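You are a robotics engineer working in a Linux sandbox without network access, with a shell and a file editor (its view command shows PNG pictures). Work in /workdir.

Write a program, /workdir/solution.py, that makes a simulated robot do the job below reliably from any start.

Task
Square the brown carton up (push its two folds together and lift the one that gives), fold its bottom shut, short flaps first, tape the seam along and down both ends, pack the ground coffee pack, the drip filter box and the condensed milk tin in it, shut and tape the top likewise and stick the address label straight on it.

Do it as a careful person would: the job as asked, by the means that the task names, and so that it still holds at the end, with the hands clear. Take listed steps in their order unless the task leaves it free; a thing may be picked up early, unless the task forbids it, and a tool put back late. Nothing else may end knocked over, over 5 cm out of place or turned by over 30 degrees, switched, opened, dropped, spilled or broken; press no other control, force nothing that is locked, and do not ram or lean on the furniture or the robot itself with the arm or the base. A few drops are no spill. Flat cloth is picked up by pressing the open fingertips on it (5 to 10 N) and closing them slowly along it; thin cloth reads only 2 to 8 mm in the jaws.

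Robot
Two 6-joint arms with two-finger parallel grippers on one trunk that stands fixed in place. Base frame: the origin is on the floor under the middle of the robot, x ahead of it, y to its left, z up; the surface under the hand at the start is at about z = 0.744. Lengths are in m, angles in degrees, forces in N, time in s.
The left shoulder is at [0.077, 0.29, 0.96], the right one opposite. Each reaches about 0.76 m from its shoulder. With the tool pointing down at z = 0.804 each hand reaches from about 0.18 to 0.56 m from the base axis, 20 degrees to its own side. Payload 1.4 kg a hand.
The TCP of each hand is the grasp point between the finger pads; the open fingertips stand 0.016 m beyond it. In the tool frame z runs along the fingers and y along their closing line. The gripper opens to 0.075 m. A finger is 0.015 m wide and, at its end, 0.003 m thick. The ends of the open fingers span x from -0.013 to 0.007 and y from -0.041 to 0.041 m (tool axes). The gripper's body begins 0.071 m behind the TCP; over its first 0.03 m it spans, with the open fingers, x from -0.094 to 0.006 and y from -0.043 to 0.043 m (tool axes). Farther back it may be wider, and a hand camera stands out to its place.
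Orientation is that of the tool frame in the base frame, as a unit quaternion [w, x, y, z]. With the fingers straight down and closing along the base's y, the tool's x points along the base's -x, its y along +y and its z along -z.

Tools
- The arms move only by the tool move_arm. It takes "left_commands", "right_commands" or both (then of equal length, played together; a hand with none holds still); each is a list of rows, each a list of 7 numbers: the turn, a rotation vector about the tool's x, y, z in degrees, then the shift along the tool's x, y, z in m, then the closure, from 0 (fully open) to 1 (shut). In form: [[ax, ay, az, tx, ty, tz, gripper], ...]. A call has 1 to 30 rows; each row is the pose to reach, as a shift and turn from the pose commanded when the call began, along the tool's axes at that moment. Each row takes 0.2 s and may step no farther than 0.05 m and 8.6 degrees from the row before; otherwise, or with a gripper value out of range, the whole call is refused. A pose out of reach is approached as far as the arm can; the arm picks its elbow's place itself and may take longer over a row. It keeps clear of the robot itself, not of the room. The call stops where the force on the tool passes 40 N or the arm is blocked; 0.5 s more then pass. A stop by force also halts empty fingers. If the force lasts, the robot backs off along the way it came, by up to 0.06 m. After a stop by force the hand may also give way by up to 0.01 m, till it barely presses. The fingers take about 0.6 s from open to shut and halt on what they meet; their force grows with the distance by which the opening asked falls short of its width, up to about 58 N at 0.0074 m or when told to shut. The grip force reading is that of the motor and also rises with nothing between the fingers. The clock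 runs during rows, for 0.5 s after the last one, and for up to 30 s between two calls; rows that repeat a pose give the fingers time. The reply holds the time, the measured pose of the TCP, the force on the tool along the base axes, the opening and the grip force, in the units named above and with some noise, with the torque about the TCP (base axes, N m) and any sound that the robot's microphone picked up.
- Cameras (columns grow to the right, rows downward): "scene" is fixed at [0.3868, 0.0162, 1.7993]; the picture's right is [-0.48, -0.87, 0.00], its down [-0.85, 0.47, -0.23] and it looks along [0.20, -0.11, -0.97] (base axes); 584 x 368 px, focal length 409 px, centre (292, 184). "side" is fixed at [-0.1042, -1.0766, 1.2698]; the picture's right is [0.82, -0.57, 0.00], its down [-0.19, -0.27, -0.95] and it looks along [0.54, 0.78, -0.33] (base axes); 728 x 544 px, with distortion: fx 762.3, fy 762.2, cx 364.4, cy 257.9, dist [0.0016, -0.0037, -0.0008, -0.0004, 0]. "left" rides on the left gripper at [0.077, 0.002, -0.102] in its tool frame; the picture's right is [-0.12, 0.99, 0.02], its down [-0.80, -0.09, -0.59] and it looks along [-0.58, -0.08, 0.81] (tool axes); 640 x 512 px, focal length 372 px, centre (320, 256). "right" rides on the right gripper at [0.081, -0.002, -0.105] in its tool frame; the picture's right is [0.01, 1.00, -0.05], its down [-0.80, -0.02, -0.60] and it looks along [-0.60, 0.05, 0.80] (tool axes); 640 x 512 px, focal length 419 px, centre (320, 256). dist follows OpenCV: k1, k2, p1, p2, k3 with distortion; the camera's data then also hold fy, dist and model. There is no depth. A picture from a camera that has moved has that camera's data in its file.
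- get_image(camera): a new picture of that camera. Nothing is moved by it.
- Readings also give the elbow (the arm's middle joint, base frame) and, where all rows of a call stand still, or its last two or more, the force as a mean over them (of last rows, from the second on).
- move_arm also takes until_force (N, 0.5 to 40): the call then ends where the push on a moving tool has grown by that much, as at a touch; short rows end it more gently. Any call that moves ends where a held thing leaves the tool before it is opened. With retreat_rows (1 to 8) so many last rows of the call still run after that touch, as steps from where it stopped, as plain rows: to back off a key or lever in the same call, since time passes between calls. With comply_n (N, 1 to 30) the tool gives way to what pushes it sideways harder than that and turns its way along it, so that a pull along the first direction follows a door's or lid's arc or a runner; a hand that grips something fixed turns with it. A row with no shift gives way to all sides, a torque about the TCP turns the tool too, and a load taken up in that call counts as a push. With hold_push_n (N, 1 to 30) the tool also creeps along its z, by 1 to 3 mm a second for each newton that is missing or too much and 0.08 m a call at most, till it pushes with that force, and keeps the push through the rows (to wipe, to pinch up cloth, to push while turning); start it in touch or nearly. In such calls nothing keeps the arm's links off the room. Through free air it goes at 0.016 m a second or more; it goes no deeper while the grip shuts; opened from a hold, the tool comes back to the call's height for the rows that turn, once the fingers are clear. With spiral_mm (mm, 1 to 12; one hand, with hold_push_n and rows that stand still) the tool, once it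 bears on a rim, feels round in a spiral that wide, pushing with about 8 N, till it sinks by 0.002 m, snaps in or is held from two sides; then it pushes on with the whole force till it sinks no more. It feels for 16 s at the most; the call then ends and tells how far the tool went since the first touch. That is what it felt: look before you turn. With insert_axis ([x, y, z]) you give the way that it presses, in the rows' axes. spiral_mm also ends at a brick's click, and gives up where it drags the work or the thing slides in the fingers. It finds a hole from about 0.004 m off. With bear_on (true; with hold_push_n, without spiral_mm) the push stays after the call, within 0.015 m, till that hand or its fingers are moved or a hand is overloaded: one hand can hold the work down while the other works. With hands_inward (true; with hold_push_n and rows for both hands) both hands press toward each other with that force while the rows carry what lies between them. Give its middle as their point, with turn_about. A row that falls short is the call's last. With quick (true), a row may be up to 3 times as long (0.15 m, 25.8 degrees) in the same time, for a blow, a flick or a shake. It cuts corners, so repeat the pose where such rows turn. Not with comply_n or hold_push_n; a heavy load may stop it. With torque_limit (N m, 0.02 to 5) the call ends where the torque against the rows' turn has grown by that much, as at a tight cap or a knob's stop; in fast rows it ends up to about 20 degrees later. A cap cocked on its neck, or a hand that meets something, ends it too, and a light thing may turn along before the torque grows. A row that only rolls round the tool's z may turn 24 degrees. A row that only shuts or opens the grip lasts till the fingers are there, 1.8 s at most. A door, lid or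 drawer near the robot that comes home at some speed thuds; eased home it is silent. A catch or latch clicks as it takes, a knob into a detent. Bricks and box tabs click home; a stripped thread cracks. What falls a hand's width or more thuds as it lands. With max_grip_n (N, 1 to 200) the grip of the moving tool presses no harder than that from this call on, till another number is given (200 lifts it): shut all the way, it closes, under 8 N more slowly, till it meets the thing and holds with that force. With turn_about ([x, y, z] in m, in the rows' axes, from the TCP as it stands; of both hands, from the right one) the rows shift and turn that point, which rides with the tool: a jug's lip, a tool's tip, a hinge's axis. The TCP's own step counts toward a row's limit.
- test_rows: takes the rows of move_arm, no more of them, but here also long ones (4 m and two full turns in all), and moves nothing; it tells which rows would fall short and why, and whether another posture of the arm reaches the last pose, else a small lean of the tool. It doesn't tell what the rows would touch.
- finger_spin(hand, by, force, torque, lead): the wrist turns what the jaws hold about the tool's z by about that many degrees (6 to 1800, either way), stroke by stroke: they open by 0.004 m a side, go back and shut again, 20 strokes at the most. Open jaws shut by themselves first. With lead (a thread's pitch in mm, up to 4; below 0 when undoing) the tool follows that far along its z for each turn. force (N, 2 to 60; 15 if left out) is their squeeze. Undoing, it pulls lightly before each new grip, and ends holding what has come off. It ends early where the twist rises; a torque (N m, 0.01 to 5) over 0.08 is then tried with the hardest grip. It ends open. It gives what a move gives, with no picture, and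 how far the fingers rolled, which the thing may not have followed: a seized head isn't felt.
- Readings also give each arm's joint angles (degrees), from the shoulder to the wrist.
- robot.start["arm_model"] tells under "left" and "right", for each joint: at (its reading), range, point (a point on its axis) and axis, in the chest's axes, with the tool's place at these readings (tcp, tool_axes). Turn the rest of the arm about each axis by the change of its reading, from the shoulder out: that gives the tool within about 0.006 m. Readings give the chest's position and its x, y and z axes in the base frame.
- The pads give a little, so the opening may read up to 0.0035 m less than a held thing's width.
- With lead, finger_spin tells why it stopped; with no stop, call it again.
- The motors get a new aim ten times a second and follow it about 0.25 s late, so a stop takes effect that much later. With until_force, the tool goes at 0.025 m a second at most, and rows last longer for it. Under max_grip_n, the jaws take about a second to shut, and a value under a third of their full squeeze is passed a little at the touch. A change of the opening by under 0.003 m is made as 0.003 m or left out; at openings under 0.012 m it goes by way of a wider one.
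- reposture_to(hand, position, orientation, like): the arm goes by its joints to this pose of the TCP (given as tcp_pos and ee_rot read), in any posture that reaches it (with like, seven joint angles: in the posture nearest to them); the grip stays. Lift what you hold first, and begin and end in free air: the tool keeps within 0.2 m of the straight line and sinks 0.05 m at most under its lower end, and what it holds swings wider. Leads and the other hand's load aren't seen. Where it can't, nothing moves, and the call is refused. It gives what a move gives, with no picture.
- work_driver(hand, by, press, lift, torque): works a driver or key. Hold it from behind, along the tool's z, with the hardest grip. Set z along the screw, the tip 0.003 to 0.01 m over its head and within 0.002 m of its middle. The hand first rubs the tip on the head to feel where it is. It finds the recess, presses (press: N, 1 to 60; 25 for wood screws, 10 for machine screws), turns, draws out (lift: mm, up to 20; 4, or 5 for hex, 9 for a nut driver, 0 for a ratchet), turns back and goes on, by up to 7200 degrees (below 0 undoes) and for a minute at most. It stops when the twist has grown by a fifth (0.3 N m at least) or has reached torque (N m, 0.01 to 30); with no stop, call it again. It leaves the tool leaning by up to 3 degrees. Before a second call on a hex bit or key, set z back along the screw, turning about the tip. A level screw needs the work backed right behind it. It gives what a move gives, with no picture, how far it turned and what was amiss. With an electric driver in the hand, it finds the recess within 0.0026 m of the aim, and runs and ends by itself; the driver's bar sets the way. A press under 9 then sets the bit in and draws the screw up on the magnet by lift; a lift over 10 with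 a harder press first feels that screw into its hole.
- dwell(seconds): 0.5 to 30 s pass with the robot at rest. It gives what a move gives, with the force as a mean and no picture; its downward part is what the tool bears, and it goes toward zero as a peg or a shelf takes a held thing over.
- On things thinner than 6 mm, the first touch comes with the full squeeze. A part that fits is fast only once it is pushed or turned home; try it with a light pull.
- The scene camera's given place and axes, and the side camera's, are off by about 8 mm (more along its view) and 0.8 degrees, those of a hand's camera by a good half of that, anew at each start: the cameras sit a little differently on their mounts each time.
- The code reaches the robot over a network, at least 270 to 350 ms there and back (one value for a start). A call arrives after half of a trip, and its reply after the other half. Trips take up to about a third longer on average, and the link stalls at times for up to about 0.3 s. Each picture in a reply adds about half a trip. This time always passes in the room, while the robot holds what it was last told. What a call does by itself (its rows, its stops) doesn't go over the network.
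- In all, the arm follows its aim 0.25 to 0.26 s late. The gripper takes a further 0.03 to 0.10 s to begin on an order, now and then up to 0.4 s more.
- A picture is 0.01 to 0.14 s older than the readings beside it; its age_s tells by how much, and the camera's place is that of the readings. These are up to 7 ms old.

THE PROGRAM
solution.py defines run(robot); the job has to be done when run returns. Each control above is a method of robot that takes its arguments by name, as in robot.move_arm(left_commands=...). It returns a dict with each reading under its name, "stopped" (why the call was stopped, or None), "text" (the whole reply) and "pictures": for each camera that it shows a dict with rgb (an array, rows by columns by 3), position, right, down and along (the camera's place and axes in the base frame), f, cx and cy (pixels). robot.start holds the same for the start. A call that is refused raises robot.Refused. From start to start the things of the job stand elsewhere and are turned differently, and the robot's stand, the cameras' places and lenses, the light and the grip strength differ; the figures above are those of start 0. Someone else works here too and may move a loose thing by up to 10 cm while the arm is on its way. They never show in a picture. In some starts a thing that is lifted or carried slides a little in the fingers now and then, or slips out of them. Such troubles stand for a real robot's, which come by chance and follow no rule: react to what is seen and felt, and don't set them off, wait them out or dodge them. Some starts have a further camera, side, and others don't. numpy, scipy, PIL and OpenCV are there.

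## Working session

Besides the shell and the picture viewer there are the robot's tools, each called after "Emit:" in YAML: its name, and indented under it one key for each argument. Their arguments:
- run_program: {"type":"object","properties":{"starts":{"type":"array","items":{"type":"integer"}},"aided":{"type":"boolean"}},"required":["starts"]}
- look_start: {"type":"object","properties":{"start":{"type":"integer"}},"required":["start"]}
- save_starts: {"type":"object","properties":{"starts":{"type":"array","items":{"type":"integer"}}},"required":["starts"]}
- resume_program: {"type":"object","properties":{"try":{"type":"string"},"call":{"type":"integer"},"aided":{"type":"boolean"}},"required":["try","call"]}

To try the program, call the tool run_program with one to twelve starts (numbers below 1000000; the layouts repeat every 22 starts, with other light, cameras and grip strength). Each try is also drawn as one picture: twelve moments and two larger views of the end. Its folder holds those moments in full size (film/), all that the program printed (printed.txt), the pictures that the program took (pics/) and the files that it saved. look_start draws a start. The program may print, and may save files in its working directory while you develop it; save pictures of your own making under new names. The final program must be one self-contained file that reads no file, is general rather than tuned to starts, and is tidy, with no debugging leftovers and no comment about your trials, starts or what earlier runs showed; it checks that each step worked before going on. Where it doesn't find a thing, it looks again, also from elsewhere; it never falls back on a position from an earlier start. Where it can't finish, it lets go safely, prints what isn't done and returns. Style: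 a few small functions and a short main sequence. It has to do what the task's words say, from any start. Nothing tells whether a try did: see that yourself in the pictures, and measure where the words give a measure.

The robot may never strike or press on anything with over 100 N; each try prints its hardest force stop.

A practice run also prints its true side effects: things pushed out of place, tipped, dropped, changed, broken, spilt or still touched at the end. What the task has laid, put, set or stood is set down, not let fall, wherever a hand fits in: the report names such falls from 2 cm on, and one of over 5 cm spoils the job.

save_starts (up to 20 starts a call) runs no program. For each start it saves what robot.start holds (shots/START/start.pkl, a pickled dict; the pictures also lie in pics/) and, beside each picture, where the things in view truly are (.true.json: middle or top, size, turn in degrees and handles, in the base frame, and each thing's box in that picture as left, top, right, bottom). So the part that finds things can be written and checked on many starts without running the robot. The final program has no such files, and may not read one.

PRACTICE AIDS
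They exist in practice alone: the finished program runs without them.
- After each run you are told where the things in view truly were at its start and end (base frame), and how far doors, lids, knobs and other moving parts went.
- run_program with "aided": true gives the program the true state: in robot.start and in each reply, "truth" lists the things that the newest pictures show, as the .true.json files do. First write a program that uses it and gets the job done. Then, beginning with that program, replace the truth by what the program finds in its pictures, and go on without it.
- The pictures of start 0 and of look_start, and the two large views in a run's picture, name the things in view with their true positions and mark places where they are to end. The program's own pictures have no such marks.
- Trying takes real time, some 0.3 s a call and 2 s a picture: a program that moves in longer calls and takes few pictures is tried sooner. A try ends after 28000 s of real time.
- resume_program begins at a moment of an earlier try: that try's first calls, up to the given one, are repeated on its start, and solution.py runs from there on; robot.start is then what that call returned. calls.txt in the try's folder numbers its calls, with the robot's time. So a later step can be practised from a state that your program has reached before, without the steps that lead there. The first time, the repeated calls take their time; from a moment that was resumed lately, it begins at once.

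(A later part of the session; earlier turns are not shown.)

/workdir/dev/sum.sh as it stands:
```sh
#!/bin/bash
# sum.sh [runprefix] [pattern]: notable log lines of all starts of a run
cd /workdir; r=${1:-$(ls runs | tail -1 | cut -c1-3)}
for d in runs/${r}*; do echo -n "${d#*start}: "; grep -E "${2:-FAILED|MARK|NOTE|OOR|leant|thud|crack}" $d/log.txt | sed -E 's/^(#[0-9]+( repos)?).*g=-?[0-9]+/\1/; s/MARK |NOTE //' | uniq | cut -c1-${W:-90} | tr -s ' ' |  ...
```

Emit:
run_program:
  starts: [42,40,69]
  aided: true

```text
start 42: the program ran to its end; ended at 399 s after 220 calls; force stops 4, the hardest at 44 N; side effects: none; picture: runs/064_start42/film.png
truly, at the start (base frame, m): brown carton middle [0.425, -0.043, 0.747], turned -68.0 degrees; ground coffee pack middle [0.29, 0.207, 0.765], turned 89.0 degrees; brown carton inside top [0.384, -0.059, 0.823], turned -68.0 degrees; drip filter box middle [0.411, 0.2, 0.779], turned 178.0 degrees; condensed milk tin middle [0.397, 0.399, 0.775], turned -83.0 degrees; address label middle [0.594, 0.256, 0.82], turned -80.0 degrees; brown carton left bottom flap middle [0.334, -0.042, 0.753], turned to 0.0 degrees (shut 90.0, open 0.0); brown carton front bottom flap middle [0.343, -0.076, 0.747], turned to 0.0 degrees (shut 90.0, open 0.0); brown carton left wall middle [0.412, -0.01, 0.753], turned to 2.0 degrees (shut 90.0, open 0.0); brown carton back bottom flap middle [0.398, -0.215, 0.756], turned to 0.0 degrees (shut 90.0, open 0.0); brown carton right bottom flap middle [0.415, -0.246, 0.749], turned to -0.0 degrees (shut 90.0, open 0.0); label feeder middle [0.62, 0.26, 0.782], turned -80.0 degrees; brown carton back wall middle [0.481, -0.182, 0.756], turned to 178.0 degrees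 (shut 90.0, open 0.0); brown carton left top flap middle [0.491, 0.021, 0.753], turned to 0.0 degrees (shut 90.0, open 0.0); brown carton front top flap middle [0.508, -0.01, 0.747], turned to 0.0 degrees (shut 90.0, open 0.0); brown carton right wall middle [0.494, -0.215, 0.749], turned to 2.0 degrees (shut 90.0, open 0.0)
truly, at the end (base frame, m): brown carton middle [0.355, -0.257, 0.871], turned -45.0 degrees; ground coffee pack middle [0.29, 0.207, 0.765], turned 89.0 degrees; brown carton inside top [0.409, -0.202, 0.916], turned -45.0 degrees; drip filter box middle [0.411, 0.2, 0.779], turned 178.0 degrees; condensed milk tin middle [0.397, 0.399, 0.775], turned -83.0 degrees; address label middle [0.594, 0.256, 0.82], turned -80.0 degrees; brown carton left bottom flap middle [0.348, -0.15, 0.956], turned to 1.5 degrees (shut 90.0, open 0.0); brown carton front bottom flap middle [0.356, -0.256, 0.96], turned to 1.4 degrees (shut 90.0, open 0.0); brown carton left wall middle [0.347, -0.149, 0.871], turned to 65.8 degrees (shut 90.0, open 0.0); brown carton back bottom flap middle [0.498, -0.199, 0.96], turned to -1.4 degrees (shut 90.0, open 0.0); brown carton right bottom flap middle [0.505, -0.307, 0.956], turned to 1.4 degrees (shut 90.0, open 0.0); brown carton back wall middle [0.497, -0.2, 0.871], turned to 114.2 degrees (shut 90.0, open 0.0); brown carton left top flap middle [0.347, -0.149, 0.787], turned to -0.0 degrees (shut 90.0, open 0.0); brown carton front top flap middle [0.354, -0.257, 0.783], turned to -1.0 degrees (shut 90.0, open 0.0); brown carton right wall middle [0.505, -0.307, 0.871], turned to 65.8 degrees (shut 90.0, open 0.0); brown carton back top flap middle [0.497, -0.2, 0.783], turned to 1.1 degrees (shut 90.0, open 0.0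)
truly, parts that move: brown carton left bottom flap turns from 90 (shut) to 0 (open) degrees: 0 at the start, 0 to 1.5 on the way, 1.5 at the end; brown carton front bottom flap turns from 90 (shut) to 0 (open) degrees: 0 at the start, -2 to 2.4 on the way, 1.4 at the end; brown carton left wall turns from 90 (shut) to 0 (open) degrees: 2 at the start, 2 to 135 on the way, 65.8 at the end; brown carton back bottom flap turns from 90 (shut) to 0 (open) degrees: 0 at the start, -12.3 to 0 on the way, -1.4 at the end; brown carton right bottom flap turns from 90 (shut) to 0 (open) degrees: -0 at the start, -0 to 12.1 on the way, 1.4 at the end; brown carton back wall turns from 90 (shut) to 0 (open) degrees: 178 at the start, 45 to 178 on the way, 114.2 at the end; brown carton left top flap turns from 90 (shut) to 0 (open) degrees: 0 at the start, 0 to 0 on the way, -0 at the end; brown carton front top flap turns from 90 (shut) to 0 (open) degrees: 0 at the start, -1 to 1.4 on the way, -1 at the end
FAILED a pose was out of reach

start 40: the program ran to its end; ended at 458 s after 238 calls; force stops 0; side effects: none; picture: runs/064_start40/film.png
truly, at the start (base frame, m): brown carton middle [0.459, -0.114, 0.733], turned -81.0 degrees; ground coffee pack middle [0.484, 0.262, 0.752], turned 146.0 degrees; brown carton inside top [0.415, -0.121, 0.809], turned -81.0 degrees; drip filter box middle [0.456, 0.131, 0.763], turned -86.0 degrees; condensed milk tin middle [0.604, 0.228, 0.758], turned -127.0 degrees; address label middle [0.674, 0.119, 0.806], turned -95.0 degrees; brown carton left bottom flap middle [0.37, -0.092, 0.739], turned to 0.0 degrees (shut 90.0, open 0.0); brown carton front bottom flap middle [0.371, -0.128, 0.733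], turned to 0.0 degrees (shut 90.0, open 0.0); brown carton left wall middle [0.454, -0.079, 0.739], turned to 2.0 degrees (shut 90.0, open 0.0); brown carton back bottom flap middle [0.394, -0.276, 0.742], turned to 0.0 degrees (shut 90.0, open 0.0); brown carton right bottom flap middle [0.403, -0.31, 0.735], turned to -0.0 degrees (shut 90.0, open 0.0); brown carton back wall middle [0.482, -0.262, 0.742], turned to 178.0 degrees (shut 90.0, open 0.0); brown carton left top flap middle [0.538, -0.067, 0.739], turned to 0.0 degrees (shut 90.0, open 0.0); brown carton front top flap middle [0.547, -0.101, 0.733], turned to 0.0 degrees (shut 90.0, open 0.0); brown carton right wall middle [0.487, -0.297, 0.735], turned to 2.0 degrees (shut 90.0, open 0.0); brown carton back top flap middle [0.569, -0.249, 0.742], turned to 0.0 degrees (shut 90.0, open 0.0)
truly, at the end (base frame, m): brown carton middle [0.363, -0.238, 0.857], turned -45.0 degrees; ground coffee pack middle [0.484, 0.262, 0.752], turned 146.0 degrees; brown carton inside top [0.416, -0.183, 0.902], turned -45.0 degrees; drip filter box middle [0.42, 0.206, 0.763], turned -30.0 degrees; condensed milk tin middle [0.604, 0.228, 0.758], turned -127.0 degrees; address label middle [0.674, 0.119, 0.806], turned -95.0 degrees; brown carton left bottom flap middle [0.356, -0.134, 0.942], turned to -0.3 degrees (shut 90.0, open 0.0); brown carton front bottom flap middle [0.363, -0.237, 0.946], turned to 1.2 degrees (shut 90.0, open 0.0); brown carton left wall middle [0.356, -0.134, 0.857], turned to 62.9 degrees (shut 90.0, open 0.0); brown carton back bottom flap middle [0.508, -0.187, 0.946], turned to -1.2 degrees (shut 90.0, open 0.0); brown carton right bottom flap middle [0.514, -0.291, 0.942], turned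 to 1.2 degrees (shut 90.0, open 0.0); brown carton left top flap middle [0.356, -0.135, 0.773], turned to 1.3 degrees (shut 90.0, open 0.0); brown carton back wall middle [0.508, -0.188, 0.857], turned to 117.1 degrees (shut 90.0, open 0.0); brown carton front top flap middle [0.362, -0.238, 0.769], turned to -1.2 degrees (shut 90.0, open 0.0); brown carton right wall middle [0.514, -0.292, 0.857], turned to 62.9 degrees (shut 90.0, open 0.0); brown carton back top flap middle [0.507, -0.188, 0.769], turned to 1.4 degrees (shut 90.0, open 0.0)
truly, parts that move: brown carton left bottom flap turns from 90 (shut) to 0 (open) degrees: 0 at the start, -0.3 to 1.5 on the way, -0.3 at the end; brown carton front bottom flap turns from 90 (shut) to 0 (open) degrees: 0 at the start, -2 to 5.1 on the way, 1.2 at the end; brown carton left wall turns from 90 (shut) to 0 (open) degrees: 2 at the start, 2 to 135 on the way, 62.9 at the end; brown carton back bottom flap turns from 90 (shut) to 0 (open) degrees: 0 at the start, -11.7 to 0 on the way, -1.2 at the end; brown carton right bottom flap turns from 90 (shut) to 0 (open) degrees: -0 at the start, -0 to 10 on the way, 1.2 at the end; brown carton back wall turns from 90 (shut) to 0 (open) degrees: 178 at the start, 45 to 178 on the way, 117.1 at the end; brown carton left top flap turns from 90 (shut) to 0 (open) degrees: 0 at the start, 0 to 1.3 on the way, 1.3 at the end; brown carton front top flap turns from 90 (shut) to 0 (open) degrees: 0 at the start, -1.3 to 1.4 on the way, -1.2 at the end
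FAILED a pose was out of reach

start 69: the program ran to its end; ended at 398 s after 217 calls; force stops 0; side effects: none; picture: runs/064_start69/film.png
truly, at the start (base frame, m): brown carton middle [0.365, -0.091, 0.751], turned -83.0 degrees; ground coffee pack middle [0.311, 0.262, 0.77], turned -73.0 degrees; brown carton inside top [0.32, -0.096, 0.827], turned -83.0 degrees; drip filter box middle [0.309, 0.133, 0.784], turned -24.0 degrees; condensed milk tin middle [0.382, 0.287, 0.777], turned -39.0 degrees; address label middle [0.615, 0.224, 0.824], turned -56.0 degrees; brown carton left bottom flap middle [0.276, -0.066, 0.757], turned to 0.0 degrees (shut 90.0, open 0.0); brown carton left wall middle [0.36, -0.056, 0.757], turned to 2.0 degrees (shut 90.0, open 0.0); brown carton front bottom flap middle [0.276, -0.102, 0.751], turned to 0.0 degrees (shut 90.0, open 0.0); brown carton left top flap middle [0.445, -0.046, 0.757], turned to 0.0 degrees (shut 90.0, open 0.0); brown carton back bottom flap middle [0.295, -0.251, 0.76], turned to 0.0 degrees (shut 90.0, open 0.0); brown carton back wall middle [0.383, -0.24, 0.76], turned to 178.0 degrees (shut 90.0, open 0.0); brown carton front top flap middle [0.453, -0.08, 0.751], turned to 0.0 degrees (shut 90.0, open 0.0); brown carton right bottom flap middle [0.303, -0.285, 0.753], turned to -0.0 degrees (shut 90.0, open 0.0); brown carton right wall middle [0.387, -0.275, 0.753], turned to 2.0 degrees (shut 90.0, open 0.0); brown carton back top flap middle [0.471, -0.229, 0.76], turned to 0.0 degrees (shut 90.0, open 0.0)
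truly, at the end (base frame, m): brown carton middle [0.345, -0.237, 0.875], turned -50.0 degrees; ground coffee pack middle [0.311, 0.262, 0.77], turned -73.0 degrees; brown carton inside top [0.403, -0.187, 0.92], turned -50.0 degrees; drip filter box middle [0.309, 0.133, 0.784], turned -24.0 degrees; condensed milk tin middle [0.382, 0.287, 0.777], turned -39.0 degrees; address label middle [0.615, 0.224, 0.824], turned -56.0 degrees; brown carton front bottom flap middle [0.345, -0.236, 0.964], turned to 1.5 degrees (shut 90.0, open 0.0); brown carton left bottom flap middle [0.348, -0.133, 0.96], turned to 1.4 degrees (shut 90.0, open 0.0); brown carton left wall middle [0.348, -0.132, 0.875], turned to 63.2 degrees (shut 90.0, open 0.0); brown carton back bottom flap middle [0.494, -0.199, 0.964], turned to -1.4 degrees (shut 90.0, open 0.0); brown carton right bottom flap middle [0.49, -0.303, 0.96], turned to 1.4 degrees (shut 90.0, open 0.0); brown carton front top flap middle [0.344, -0.237, 0.787], turned to -0.8 degrees (shut 90.0, open 0.0); brown carton back wall middle [0.493, -0.2, 0.875], turned to 116.8 degrees (shut 90.0, open 0.0); brown carton right wall middle [0.49, -0.304, 0.875], turned to 63.2 degrees (shut 90.0, open 0.0); brown carton left top flap middle [0.348, -0.132, 0.79], turned to -0.0 degrees (shut 90.0, open 0.0); brown carton right top flap middle [0.49, -0.304, 0.79], turned to 0.0 degrees (shut 90.0, open 0.0)
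truly, parts that move: brown carton left bottom flap turns from 90 (shut) to 0 (open) degrees: 0 at the start, 0 to 1.5 on the way, 1.4 at the end; brown carton left wall turns from 90 (shut) to 0 (open) degrees: 2 at the start, 2 to 135 on the way, 63.2 at the end; brown carton front bottom flap turns from 90 (shut) to 0 (open) degrees: 0 at the start, -1.6 to 1.6 on the way, 1.5 at the end; brown carton left top flap turns from 90 (shut) to 0 (open) degrees: 0 at the start, 0 to 0 on the way, -0 at the end; brown carton back bottom flap turns from 90 (shut) to 0 (open) degrees: 0 at the start, -12.4 to 0 on the way, -1.4 at the end; brown carton back wall turns from 90 (shut) to 0 (open) degrees: 178 at the start, 45 to 178 on the way, 116.8 at the end; brown carton front top flap turns from 90 (shut) to 0 (open) degrees: 0 at the start, -0.8 to 1.6 on the way, -0.8 at the end; brown carton right bottom flap turns from 90 (shut) to 0 (open) degrees: -0 at the start, -0 to 10.5 on the way, 1.4 at the end
FAILED the carton does not look as it should
```

```bash
cd /workdir && dev/sum.sh
```

```text
40: cal 51;seen 79;cleared 118;room 131; span 0.352;tube 160; raising 0.181;inverted 174; STOPPED shut_and_tape the fingers missed the flap;#201 left OOR: row 2 (row 2: the arm would meet the other arm; short by 0.011 m and 1.0 de; STOPPED shut_and_tape a pose was out of reach;#209 left OOR: row 3 (row 3: the arm would meet the other arm; short by 0.019 m and 0.0 de; STOPPED shut_and_tape a pose was out of reach;#216 left OOR: row 2 (row 2: the arm would meet the other arm; short by 0.006 m and 0.0 de; STOPPED shut_and_tape a pose was out of reach;#223 left OOR: row 2 (row 2: the arm would meet the other arm; short by 0.005 m and 0.0 de; STOPPED shut_and_tape a pose was out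 of reach;#230 left OOR: row 2 (row 2: the arm would meet the other arm; short by 0.008 m and 0.0 de; STOPPED shut_and_tape a pose was out of reach;#237 left OOR: row 3 (row 3: the arm would meet the other arm; short by 0.017 m and 0.0 de; STOPPED shut_and_tape a pose was out of reach;FAILED a pose was out of reach;end 238;
42: cal 48;seen 76;cleared 95;room 109; span 0.349;tube 138; raising 0.872;inverted 153; STOPPED shut_and_tape the fingers missed the flap;#181 left OOR: row 2 (row 2: the arm would meet the other arm; short by 0.014 m and 1.0 de; STOPPED shut_and_tape a pose was out of reach;#189 left OOR: row 2 (row 2: the arm would meet the other arm; short by 0.006 m and 0.0 de; STOPPED shut_and_tape a pose was out of reach;#197 left OOR: row 3 (row 3: the arm would meet the other arm; short by 0.015 m and 0.0 de; STOPPED shut_and_tape a pose was out of reach;#205 left OOR: row 3 (row 3: the arm would meet the other arm; short by 0.02 m and 0.0 deg; STOPPED shut_and_tape stopped in row 3 (left hand): the force on the tool passed its lim;#212 left OOR: row 1 (row 1: the arm would meet the other arm; short by 0.011 m and 1.0 de; STOPPED shut_and_tape a pose was out of reach;#219 left OOR: row 2 (row 2: the arm would meet the other arm; short by 0.018 m and 1.0 de; STOPPED shut_and_tape a pose was out of reach;FAILED a pose was out of reach;end 220;
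69: cal 49;seen 77;cleared 96;room 110; span 0.371; span 0.353;tube 156; raising 0.248;#167 left OOR: row 1 (row 1: the arm is stretched; short by 0.0 m and 8.0 degrees); STOPPED stand_up a pose was out of reach;#168 left OOR: row 1 (row 1: the arm is stretched; short by 0.046 m and 1.0 degrees);inverted 172; STOPPED shut_and_tape the fingers missed the flap; STOPPED shut_and_tape the carton does not look as it should;FAILED the carton does not look as it should;end 217;
```

```bash
cd /workdir; wc -l src/*.py; ls
```

```text
  110 src/a_geometry.py
  228 src/b_arm.py
   99 src/c_pictures.py
  150 src/d_calibrate.py
   43 src/e_things.py
  119 src/f_cell.py
  215 src/g_seeing.py
  194 src/h_handling.py
  205 src/i_erect.py
  116 src/j_fold.py
   66 src/k_tape.py
   50 src/l_pack.py
   64 src/m_label.py
   82 src/n_main.py
    5 src/z_dev.py
 1746 total
dev
pics
runs
shots
solution.py
src
start0
```

```bash
cd /workdir; cat src/a_geometry.py src/b_arm.py
```

```text
"""Erects a flat carton, tapes its bottom, packs it, tapes its top and labels it."""
from collections import namedtuple
from contextlib import suppress
from itertools import cycle

import cv2
import numpy as np
from scipy import ndimage
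from scipy.optimize import least_squares, minimize
from scipy.spatial.transform import Rotation

# ---------------------------------------------------------------- geometry

X, Y, Z = np.eye(3)
DOWN = np.diag([-1.0, 1.0, -1.0])


class Failed(Exception):
    """A step could not be done."""


class Stopped(Failed):
    """A move or a grip did not go as planned; the step may be tried again."""


def expect(condition, trouble):
    if not condition:
        raise Stopped(trouble)


def unit(v):
    return np.asarray(v, float) / np.linalg.norm(v)


def turn(vector):
    """Rotation matrix of a rotation vector in degrees."""
    return cv2.Rodrigues(np.radians(np.asarray(vector, float)))[0]


def turn_of(matrix):
    """Rotation vector, in degrees, of a rotation matrix."""
    return Rotation.from_matrix(matrix).as_rotvec(degrees=True)


def heading(v):
    return np.degrees(np.arctan2(v[1], v[0]))


def wrap(angle, period=360):
    return (angle + period / 2) % period - period / 2


def axes(z, x):
    """Orientation with the given z axis and its x axis as near to x as can be."""
    z = unit(z)
    x = unit(x - z * (z @ x))
    return np.stack([x, np.cross(z, x), z], 1)


class Pose:
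    """A rigid placement; `@` chains placements, a call maps points."""

    def __init__(self, p=(0, 0, 0), R=np.eye(3)):
        self.p, self.R = np.array(p, float), np.array(R, float)

    def __matmul__(self, other):
        return Pose(self(other.p), self.R @ other.R)

    def __call__(self, points):
        return np.asarray(points, float) @ self.R.T + self.p

    def __add__(self, shift):
        return Pose(self.p + shift, self.R)

    def __sub__(self, shift):
        return Pose(self.p - shift, self.R)

    def inverse(self):
        return Pose(-self.p @ self.R, self.R.T)

    def toward(self, other, share):
        return Pose(self.p + share * (other.p - self.p), self.R @ turn(share * turn_of(self.R.T @ other.R)))

    def distance(self, other):
        """Metres and degrees between two poses."""
        return np.linalg.norm(other.p - self.p), np.linalg.norm(turn_of(self.R.T @ other.R))

    def nudged(self, x):
        """Shifted by x[:3] millimetres and turned by x[3:] degrees along its own axes."""
        return self @ Pose(x[:3] / 1000, turn(x[3:6]))


def level(x, y, z, yaw):
    return Pose((x, y, z), turn(yaw * Z))


def placing(local, point, R):
    """The pose with orientation R that puts its own point `local` on `point`."""
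    return Pose(point - R @ local, R)


def box_corners(x, y, z):
    return np.array([(a, b, c) for a in x for b in y for c in z], float)


def filled(corners, count):
    """Points along all lines between these corners."""
    return np.linspace(corners[:, None], corners, count).reshape(-1, 3)


# ---------------------------------------------------------------- arms

JOINT_LOW = np.array([-148, -88, 18, -88, 2, -118])
JOINT_HIGH = np.array([173, 118, 175, 88, 178, 118])
UPPER_ARM, FOREARM, WRIST = 0.264, np.array([0.245, 0, 0.06]), 0.074
HAND = np.array([0.044, 0, 0.1663])
STIFFNESS = np.array([160, 220, 190, 17, 15, 10])
FRICTION = np.array([0.08, 0.2, 0.2, 0.6, 0.8, 0.85])
OPENING, TIP = 0.075, 0.016
OPEN, SHUT = 0.0, 1.0


class Arm:
    """One arm. Poses are true ones: `error` maps them to and from what the motors read."""

    load = (0.0, np.zeros(3))  # weight of what is held, and its place in the tool's frame
    origin = None  # where it took what it holds
    busy = False  # whether it holds the carton shut
    wanted = lead = np.zeros(6)  # the last joint angles asked for, and how far they were led against friction

    def __init__(self, robot, side):
        self.robot, self.side = robot, side
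        self.sign = 1 if side == "right" else -1
        self.shoulder = np.array([0.06, -0.3 * self.sign, 0.96])
        self.error = np.zeros(17)  # joint offsets 6, sag 2, shift 3, camera mount 6
        self.note(robot.start)
        self.command = self.aim = self.reading
        self.home = self.joints(self.reading)
        self.grip = OPEN
        self.mount = self.reading.inverse() @ Picture(robot.start["pictures"][side]).pose

    def note(self, reply):
        w, *xyz = reply[self.side + "_ee_rot"]
        self.reading = Pose(reply[self.side + "_tcp_pos"], Rotation.from_quat([*xyz, w]).as_matrix())
        self.force = np.array(reply[self.side + "_wrist_force"])
        self.posture = reply.get(self.side + "_joint angles")
        self.gap = reply[self.side + "_finger_gap"]

    def chain(self, q):
        """Tool pose, joint places and joint axes at joint angles q."""
        s = self.sign
        R = turn(s * q[0] * Z)
        across, shoulder = R[:, 1], self.shoulder + 0.02 * R[:, 0]
        R = R @ turn(q[1] * Y)
        elbow = shoulder + UPPER_ARM * R[:, 2]
        R = R @ turn((q[2] - 90) * Y)
        pitch = elbow + R @ FOREARM
        R = R @ turn(q[3] * Y)
        wrist, yaw_axis = pitch + WRIST * R[:, 0], -s * R[:, 2]
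        R = R @ turn(s * (90 - q[4]) * Z) @ turn(s * q[5] * X) @ turn(90 * Y)
        return (Pose(wrist + R @ HAND, R), np.array([self.shoulder, shoulder, elbow, pitch, wrist, wrist]),
                np.array([s * Z, across, across, across, yaw_axis, s * R[:, 2]]))

    def joints(self, pose):
        """Joint angles for a tool pose; beyond reach they leave their ranges."""
        wrist = pose(-HAND) - self.shoulder
        swing = heading(wrist)
        M = turn(-swing * Z) @ pose.R @ turn(-90 * Y)
        pitch = np.arctan2(-M[2, 0], M[0, 0])
        out, up = np.hypot(*wrist[:2]) - 0.02 - WRIST * np.cos(pitch), wrist[2] + WRIST * np.sin(pitch)
        fore = np.linalg.norm(FOREARM)
        cosine = (out ** 2 + up ** 2 - UPPER_ARM ** 2 - fore ** 2) / (2 * UPPER_ARM * fore)
        bend = np.arccos(np.clip(cosine, -1, 1)) - max(cosine - 1, 0)
        lean = np.arctan2(out, up) - np.arctan2(fore * np.sin(bend), UPPER_ARM + fore * np.cos(bend))
        elbow = bend + np.arctan2(FOREARM[2], FOREARM[0])
        return np.degrees([np.radians(self.sign * swing), lean, elbow, pitch + np.pi / 2 - lean - elbow,
                           np.pi / 2 - self.sign * np.arcsin(np.clip(M[1, 0], -1, 1)),
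                           self.sign * np.arctan2(-M[1, 2], M[1, 1])])

    def true_pose(self, q):
        """Where the tool is when the motors read q."""
        pose, places, directions = self.chain(q)
        centres = np.array([(places[1] + places[2]) / 2, (places[2] + places[3]) / 2,
                            places[4] - 0.05 * self.sign * directions[4], places[4] + 0.066 * pose.R[:, 2]])
        borne = np.triu(np.ones((4, 4))) * [14.4, 9.6, 4.6, 8.8]
        levers = borne @ centres - borne.sum(1)[:, None] * places[1:5]
        torques = levers[:, 0] * directions[1:5, 1] - levers[:, 1] * directions[1:5, 0]
        bent = q + self.error[:6] + np.r_[0, self.error[6:8].repeat(2) * torques, 0]
        shift = self.error[8:11] / 1000
        jacobian = np.r_[np.cross(directions, pose.p - places).T, directions.T]
        effort = np.degrees(np.linalg.norm(np.linalg.solve(jacobian + 1e-9 * np.eye(6), np.r_[shift, 0, 0, 0])))
        return self.chain(bent)[0] + shift * (14 / max(effort, 14)) ** 2

    def solve(self, pose):
        """Motor angles that bring the tool to a true pose."""
        wanted = self.joints(pose)
        q = wanted
        for _ in range(4):
            q = np.clip(q, JOINT_LOW - 3, JOINT_HIGH + 3)
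            q = q + wanted - self.joints(self.true_pose(q))
        return q

    def margin(self, *poses):
        """Degrees left, over these poses, to the nearest joint limit or to a stretched elbow."""
        q = np.array([self.joints(pose - self.error[8:11] / 1000) for pose in poses]) - self.error[:6]
        return min((q - JOINT_LOW).min(), (JOINT_HIGH - q).min(), q[:, 2].min() - 28)

    def eased(self, pose):
        """The pose, leant away from the shoulder as far as is needed to reach it."""
        hinge = np.cross(unit((pose.p - self.shoulder) * [1, 1, 0]), Z)
        return max((Pose(pose.p, turn(lean * hinge) @ pose.R) for lean in range(0, 50, 3)),
                   key=lambda leant: min(self.margin(leant), 6))

    @property
    def pose(self):
        return self.true_pose(self.joints(self.reading))

    def swing(self, q, count=5):
        """Poses along a straight line in joint space from the present aim to q."""
        start = self.joints(self.command)
        return [self.true_pose(start + (q - start) * (k + 1) / count) for k in range(count)]

    def facing(self, point):
        """Joint angles, with the hand drawn back, at which its camera sees a point."""
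        off = point - self.shoulder
        slope = np.degrees(np.arctan2(np.hypot(*off[:2]) - 0.05, 0.21 - off[2]))
        swing = np.clip(self.sign * heading(off), -70 if self.sign > 0 else 2, 45)
        return np.array([swing, -32, 106, np.clip(126 - slope, 55, 84), 90, 0])

    def camera_pose(self, picture):
        """True pose of the hand camera that took this picture."""
        q = self.joints(picture.told @ self.mount.inverse())
        return (self.true_pose(q) @ self.mount).nudged(self.error[11:])

    def look(self):
        picture = Picture(self.robot.get_image(camera=self.side)["pictures"][self.side])
        picture.pose = self.camera_pose(picture)
        return picture

    def go(self, *steps, **options):
        return move({self: steps}, **options)

    def fly(self, pose, *steps, **options):
        return fly({self: (pose, *steps)}, **options)

    def bend(self, q, force, point):
        """Degrees that the soft joints have to be led by to press with a force at a point of the tool."""
        pose, places, directions = self.chain(q)
        return np.degrees(np.cross(directions, pose(point) - places) @ force / STIFFNESS)

    def pressing(self, pose, force, point=TIP * Z):
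        """The aim that presses with this force when the tool is held at `pose`."""
        q = self.joints(pose)
        return self.chain(q + self.bend(q, force, point))[0]

    def order(self, pose):
        """The pose to command next for a true one, the load and the joints' friction allowed for."""
        q = np.clip(self.solve(pose), JOINT_LOW, JOINT_HIGH)
        self.wanted, self.lead = q, np.clip(self.lead + 2 * (q - self.wanted), -FRICTION, FRICTION)
        weight, point = self.load
        return self.chain(np.clip(q + self.lead + self.bend(q, weight * Z, point), JOINT_LOW, JOINT_HIGH))[0]

    def resync(self):
        """In free air: makes the robot's commanded pose agree with ours again after stops have shifted it."""
        off = self.joints(self.reading) - self.wanted
        if (np.abs(off) > 0.5 + 1.3 * FRICTION + 0.1 * self.load[0]).any():
            *xyz, w = Rotation.from_matrix(self.command.R).as_quat().tolist()
            with suppress(self.robot.Refused):
                self.note(self.robot.reposture_to(hand=self.side, position=self.command.p.tolist(),
                                                  orientation=[w, *xyz], like=self.posture))

    def settle(self, pose):
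        """Goes to a pose in free air and returns the shift that makes up for the joints falling short of it."""
        shift = np.zeros(3)
        for _ in range(3):
            self.go(pose + shift, self.grip)
            short = pose.p - self.pose.p
            if not 0.002 < np.linalg.norm(short) < 0.02:
                break
            shift += 0.7 * short
        return shift


def plan_rows(ways, speed, spin):
    """Splits the arms' steps (poses, or closures of the grip) into rows of equal number."""
    now = {arm: (arm.aim, arm.grip) for arm in ways}
    rows = []
    for index in range(max(map(len, ways.values()))):
        goal, count = dict(now), 1
        for arm, steps in ways.items():
            step = steps[index] if index < len(steps) else now[arm][0]
            if isinstance(step, Pose):
                goal[arm] = (step, now[arm][1])
                metres, degrees = now[arm][0].distance(step)
                count = max(count, int(np.ceil(max(metres / speed, degrees / spin) / 0.2 - 1e-6)))
            else:
                goal[arm] = (now[arm][0], step)
        rows += [{arm: (now[arm][0].toward(goal[arm][0], (k + 1) / count), goal[arm][1]) for arm in ways}
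                 for k in range(count)]
        now = goal
    return rows


def move(ways, speed=0.18, spin=36, **options):
    """Moves arms through their steps together; returns what the robot told of it."""
    rows, told = plan_rows(ways, speed, spin), ""
    for first in range(0, len(rows), 30):
        batch, commands, ends = rows[first:first + 30], {}, {}
        for arm in ways:
            commands[arm.side + "_commands"], ends[arm] = [], arm.command
            for row in batch:
                wanted = arm.order(row[arm][0])
                metres, degrees = ends[arm].distance(wanted)
                ends[arm] = ends[arm].toward(wanted, 1 / max(1, metres / 0.049, degrees / 8.4))
                step = arm.command.inverse() @ ends[arm]
                commands[arm.side + "_commands"].append(np.r_[turn_of(step.R), step.p, row[arm][1]].tolist())
        reply = arm.robot.move_arm(**commands, **options)
        short = "out of reach" in reply["text"]
        for arm in arm.pair:
            arm.note(reply)
            if arm in ways:
                arm.command, (arm.aim, arm.grip) = ends[arm], batch[-1][arm]
            if reply["stopped"] or short and arm in ways:
                arm.command, arm.aim = arm.reading, arm.pose
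            if arm in ways and "left the tool" in reply["text"]:
                arm.origin, arm.load = None, Arm.load
        expect(not reply["stopped"] and not short, reply["stopped"] or "a pose was out of reach")
        told += reply["text"]
    return told


def fly(ways, **options):
    """Like move, but each arm goes to its first pose, in free air, by the shortest way of its joints."""
    move({arm: [*arm.swing(arm.solve(steps[0]))[:-1], *steps] for arm, steps in ways.items()}, **options)
    for arm in ways:
        arm.resync()
```

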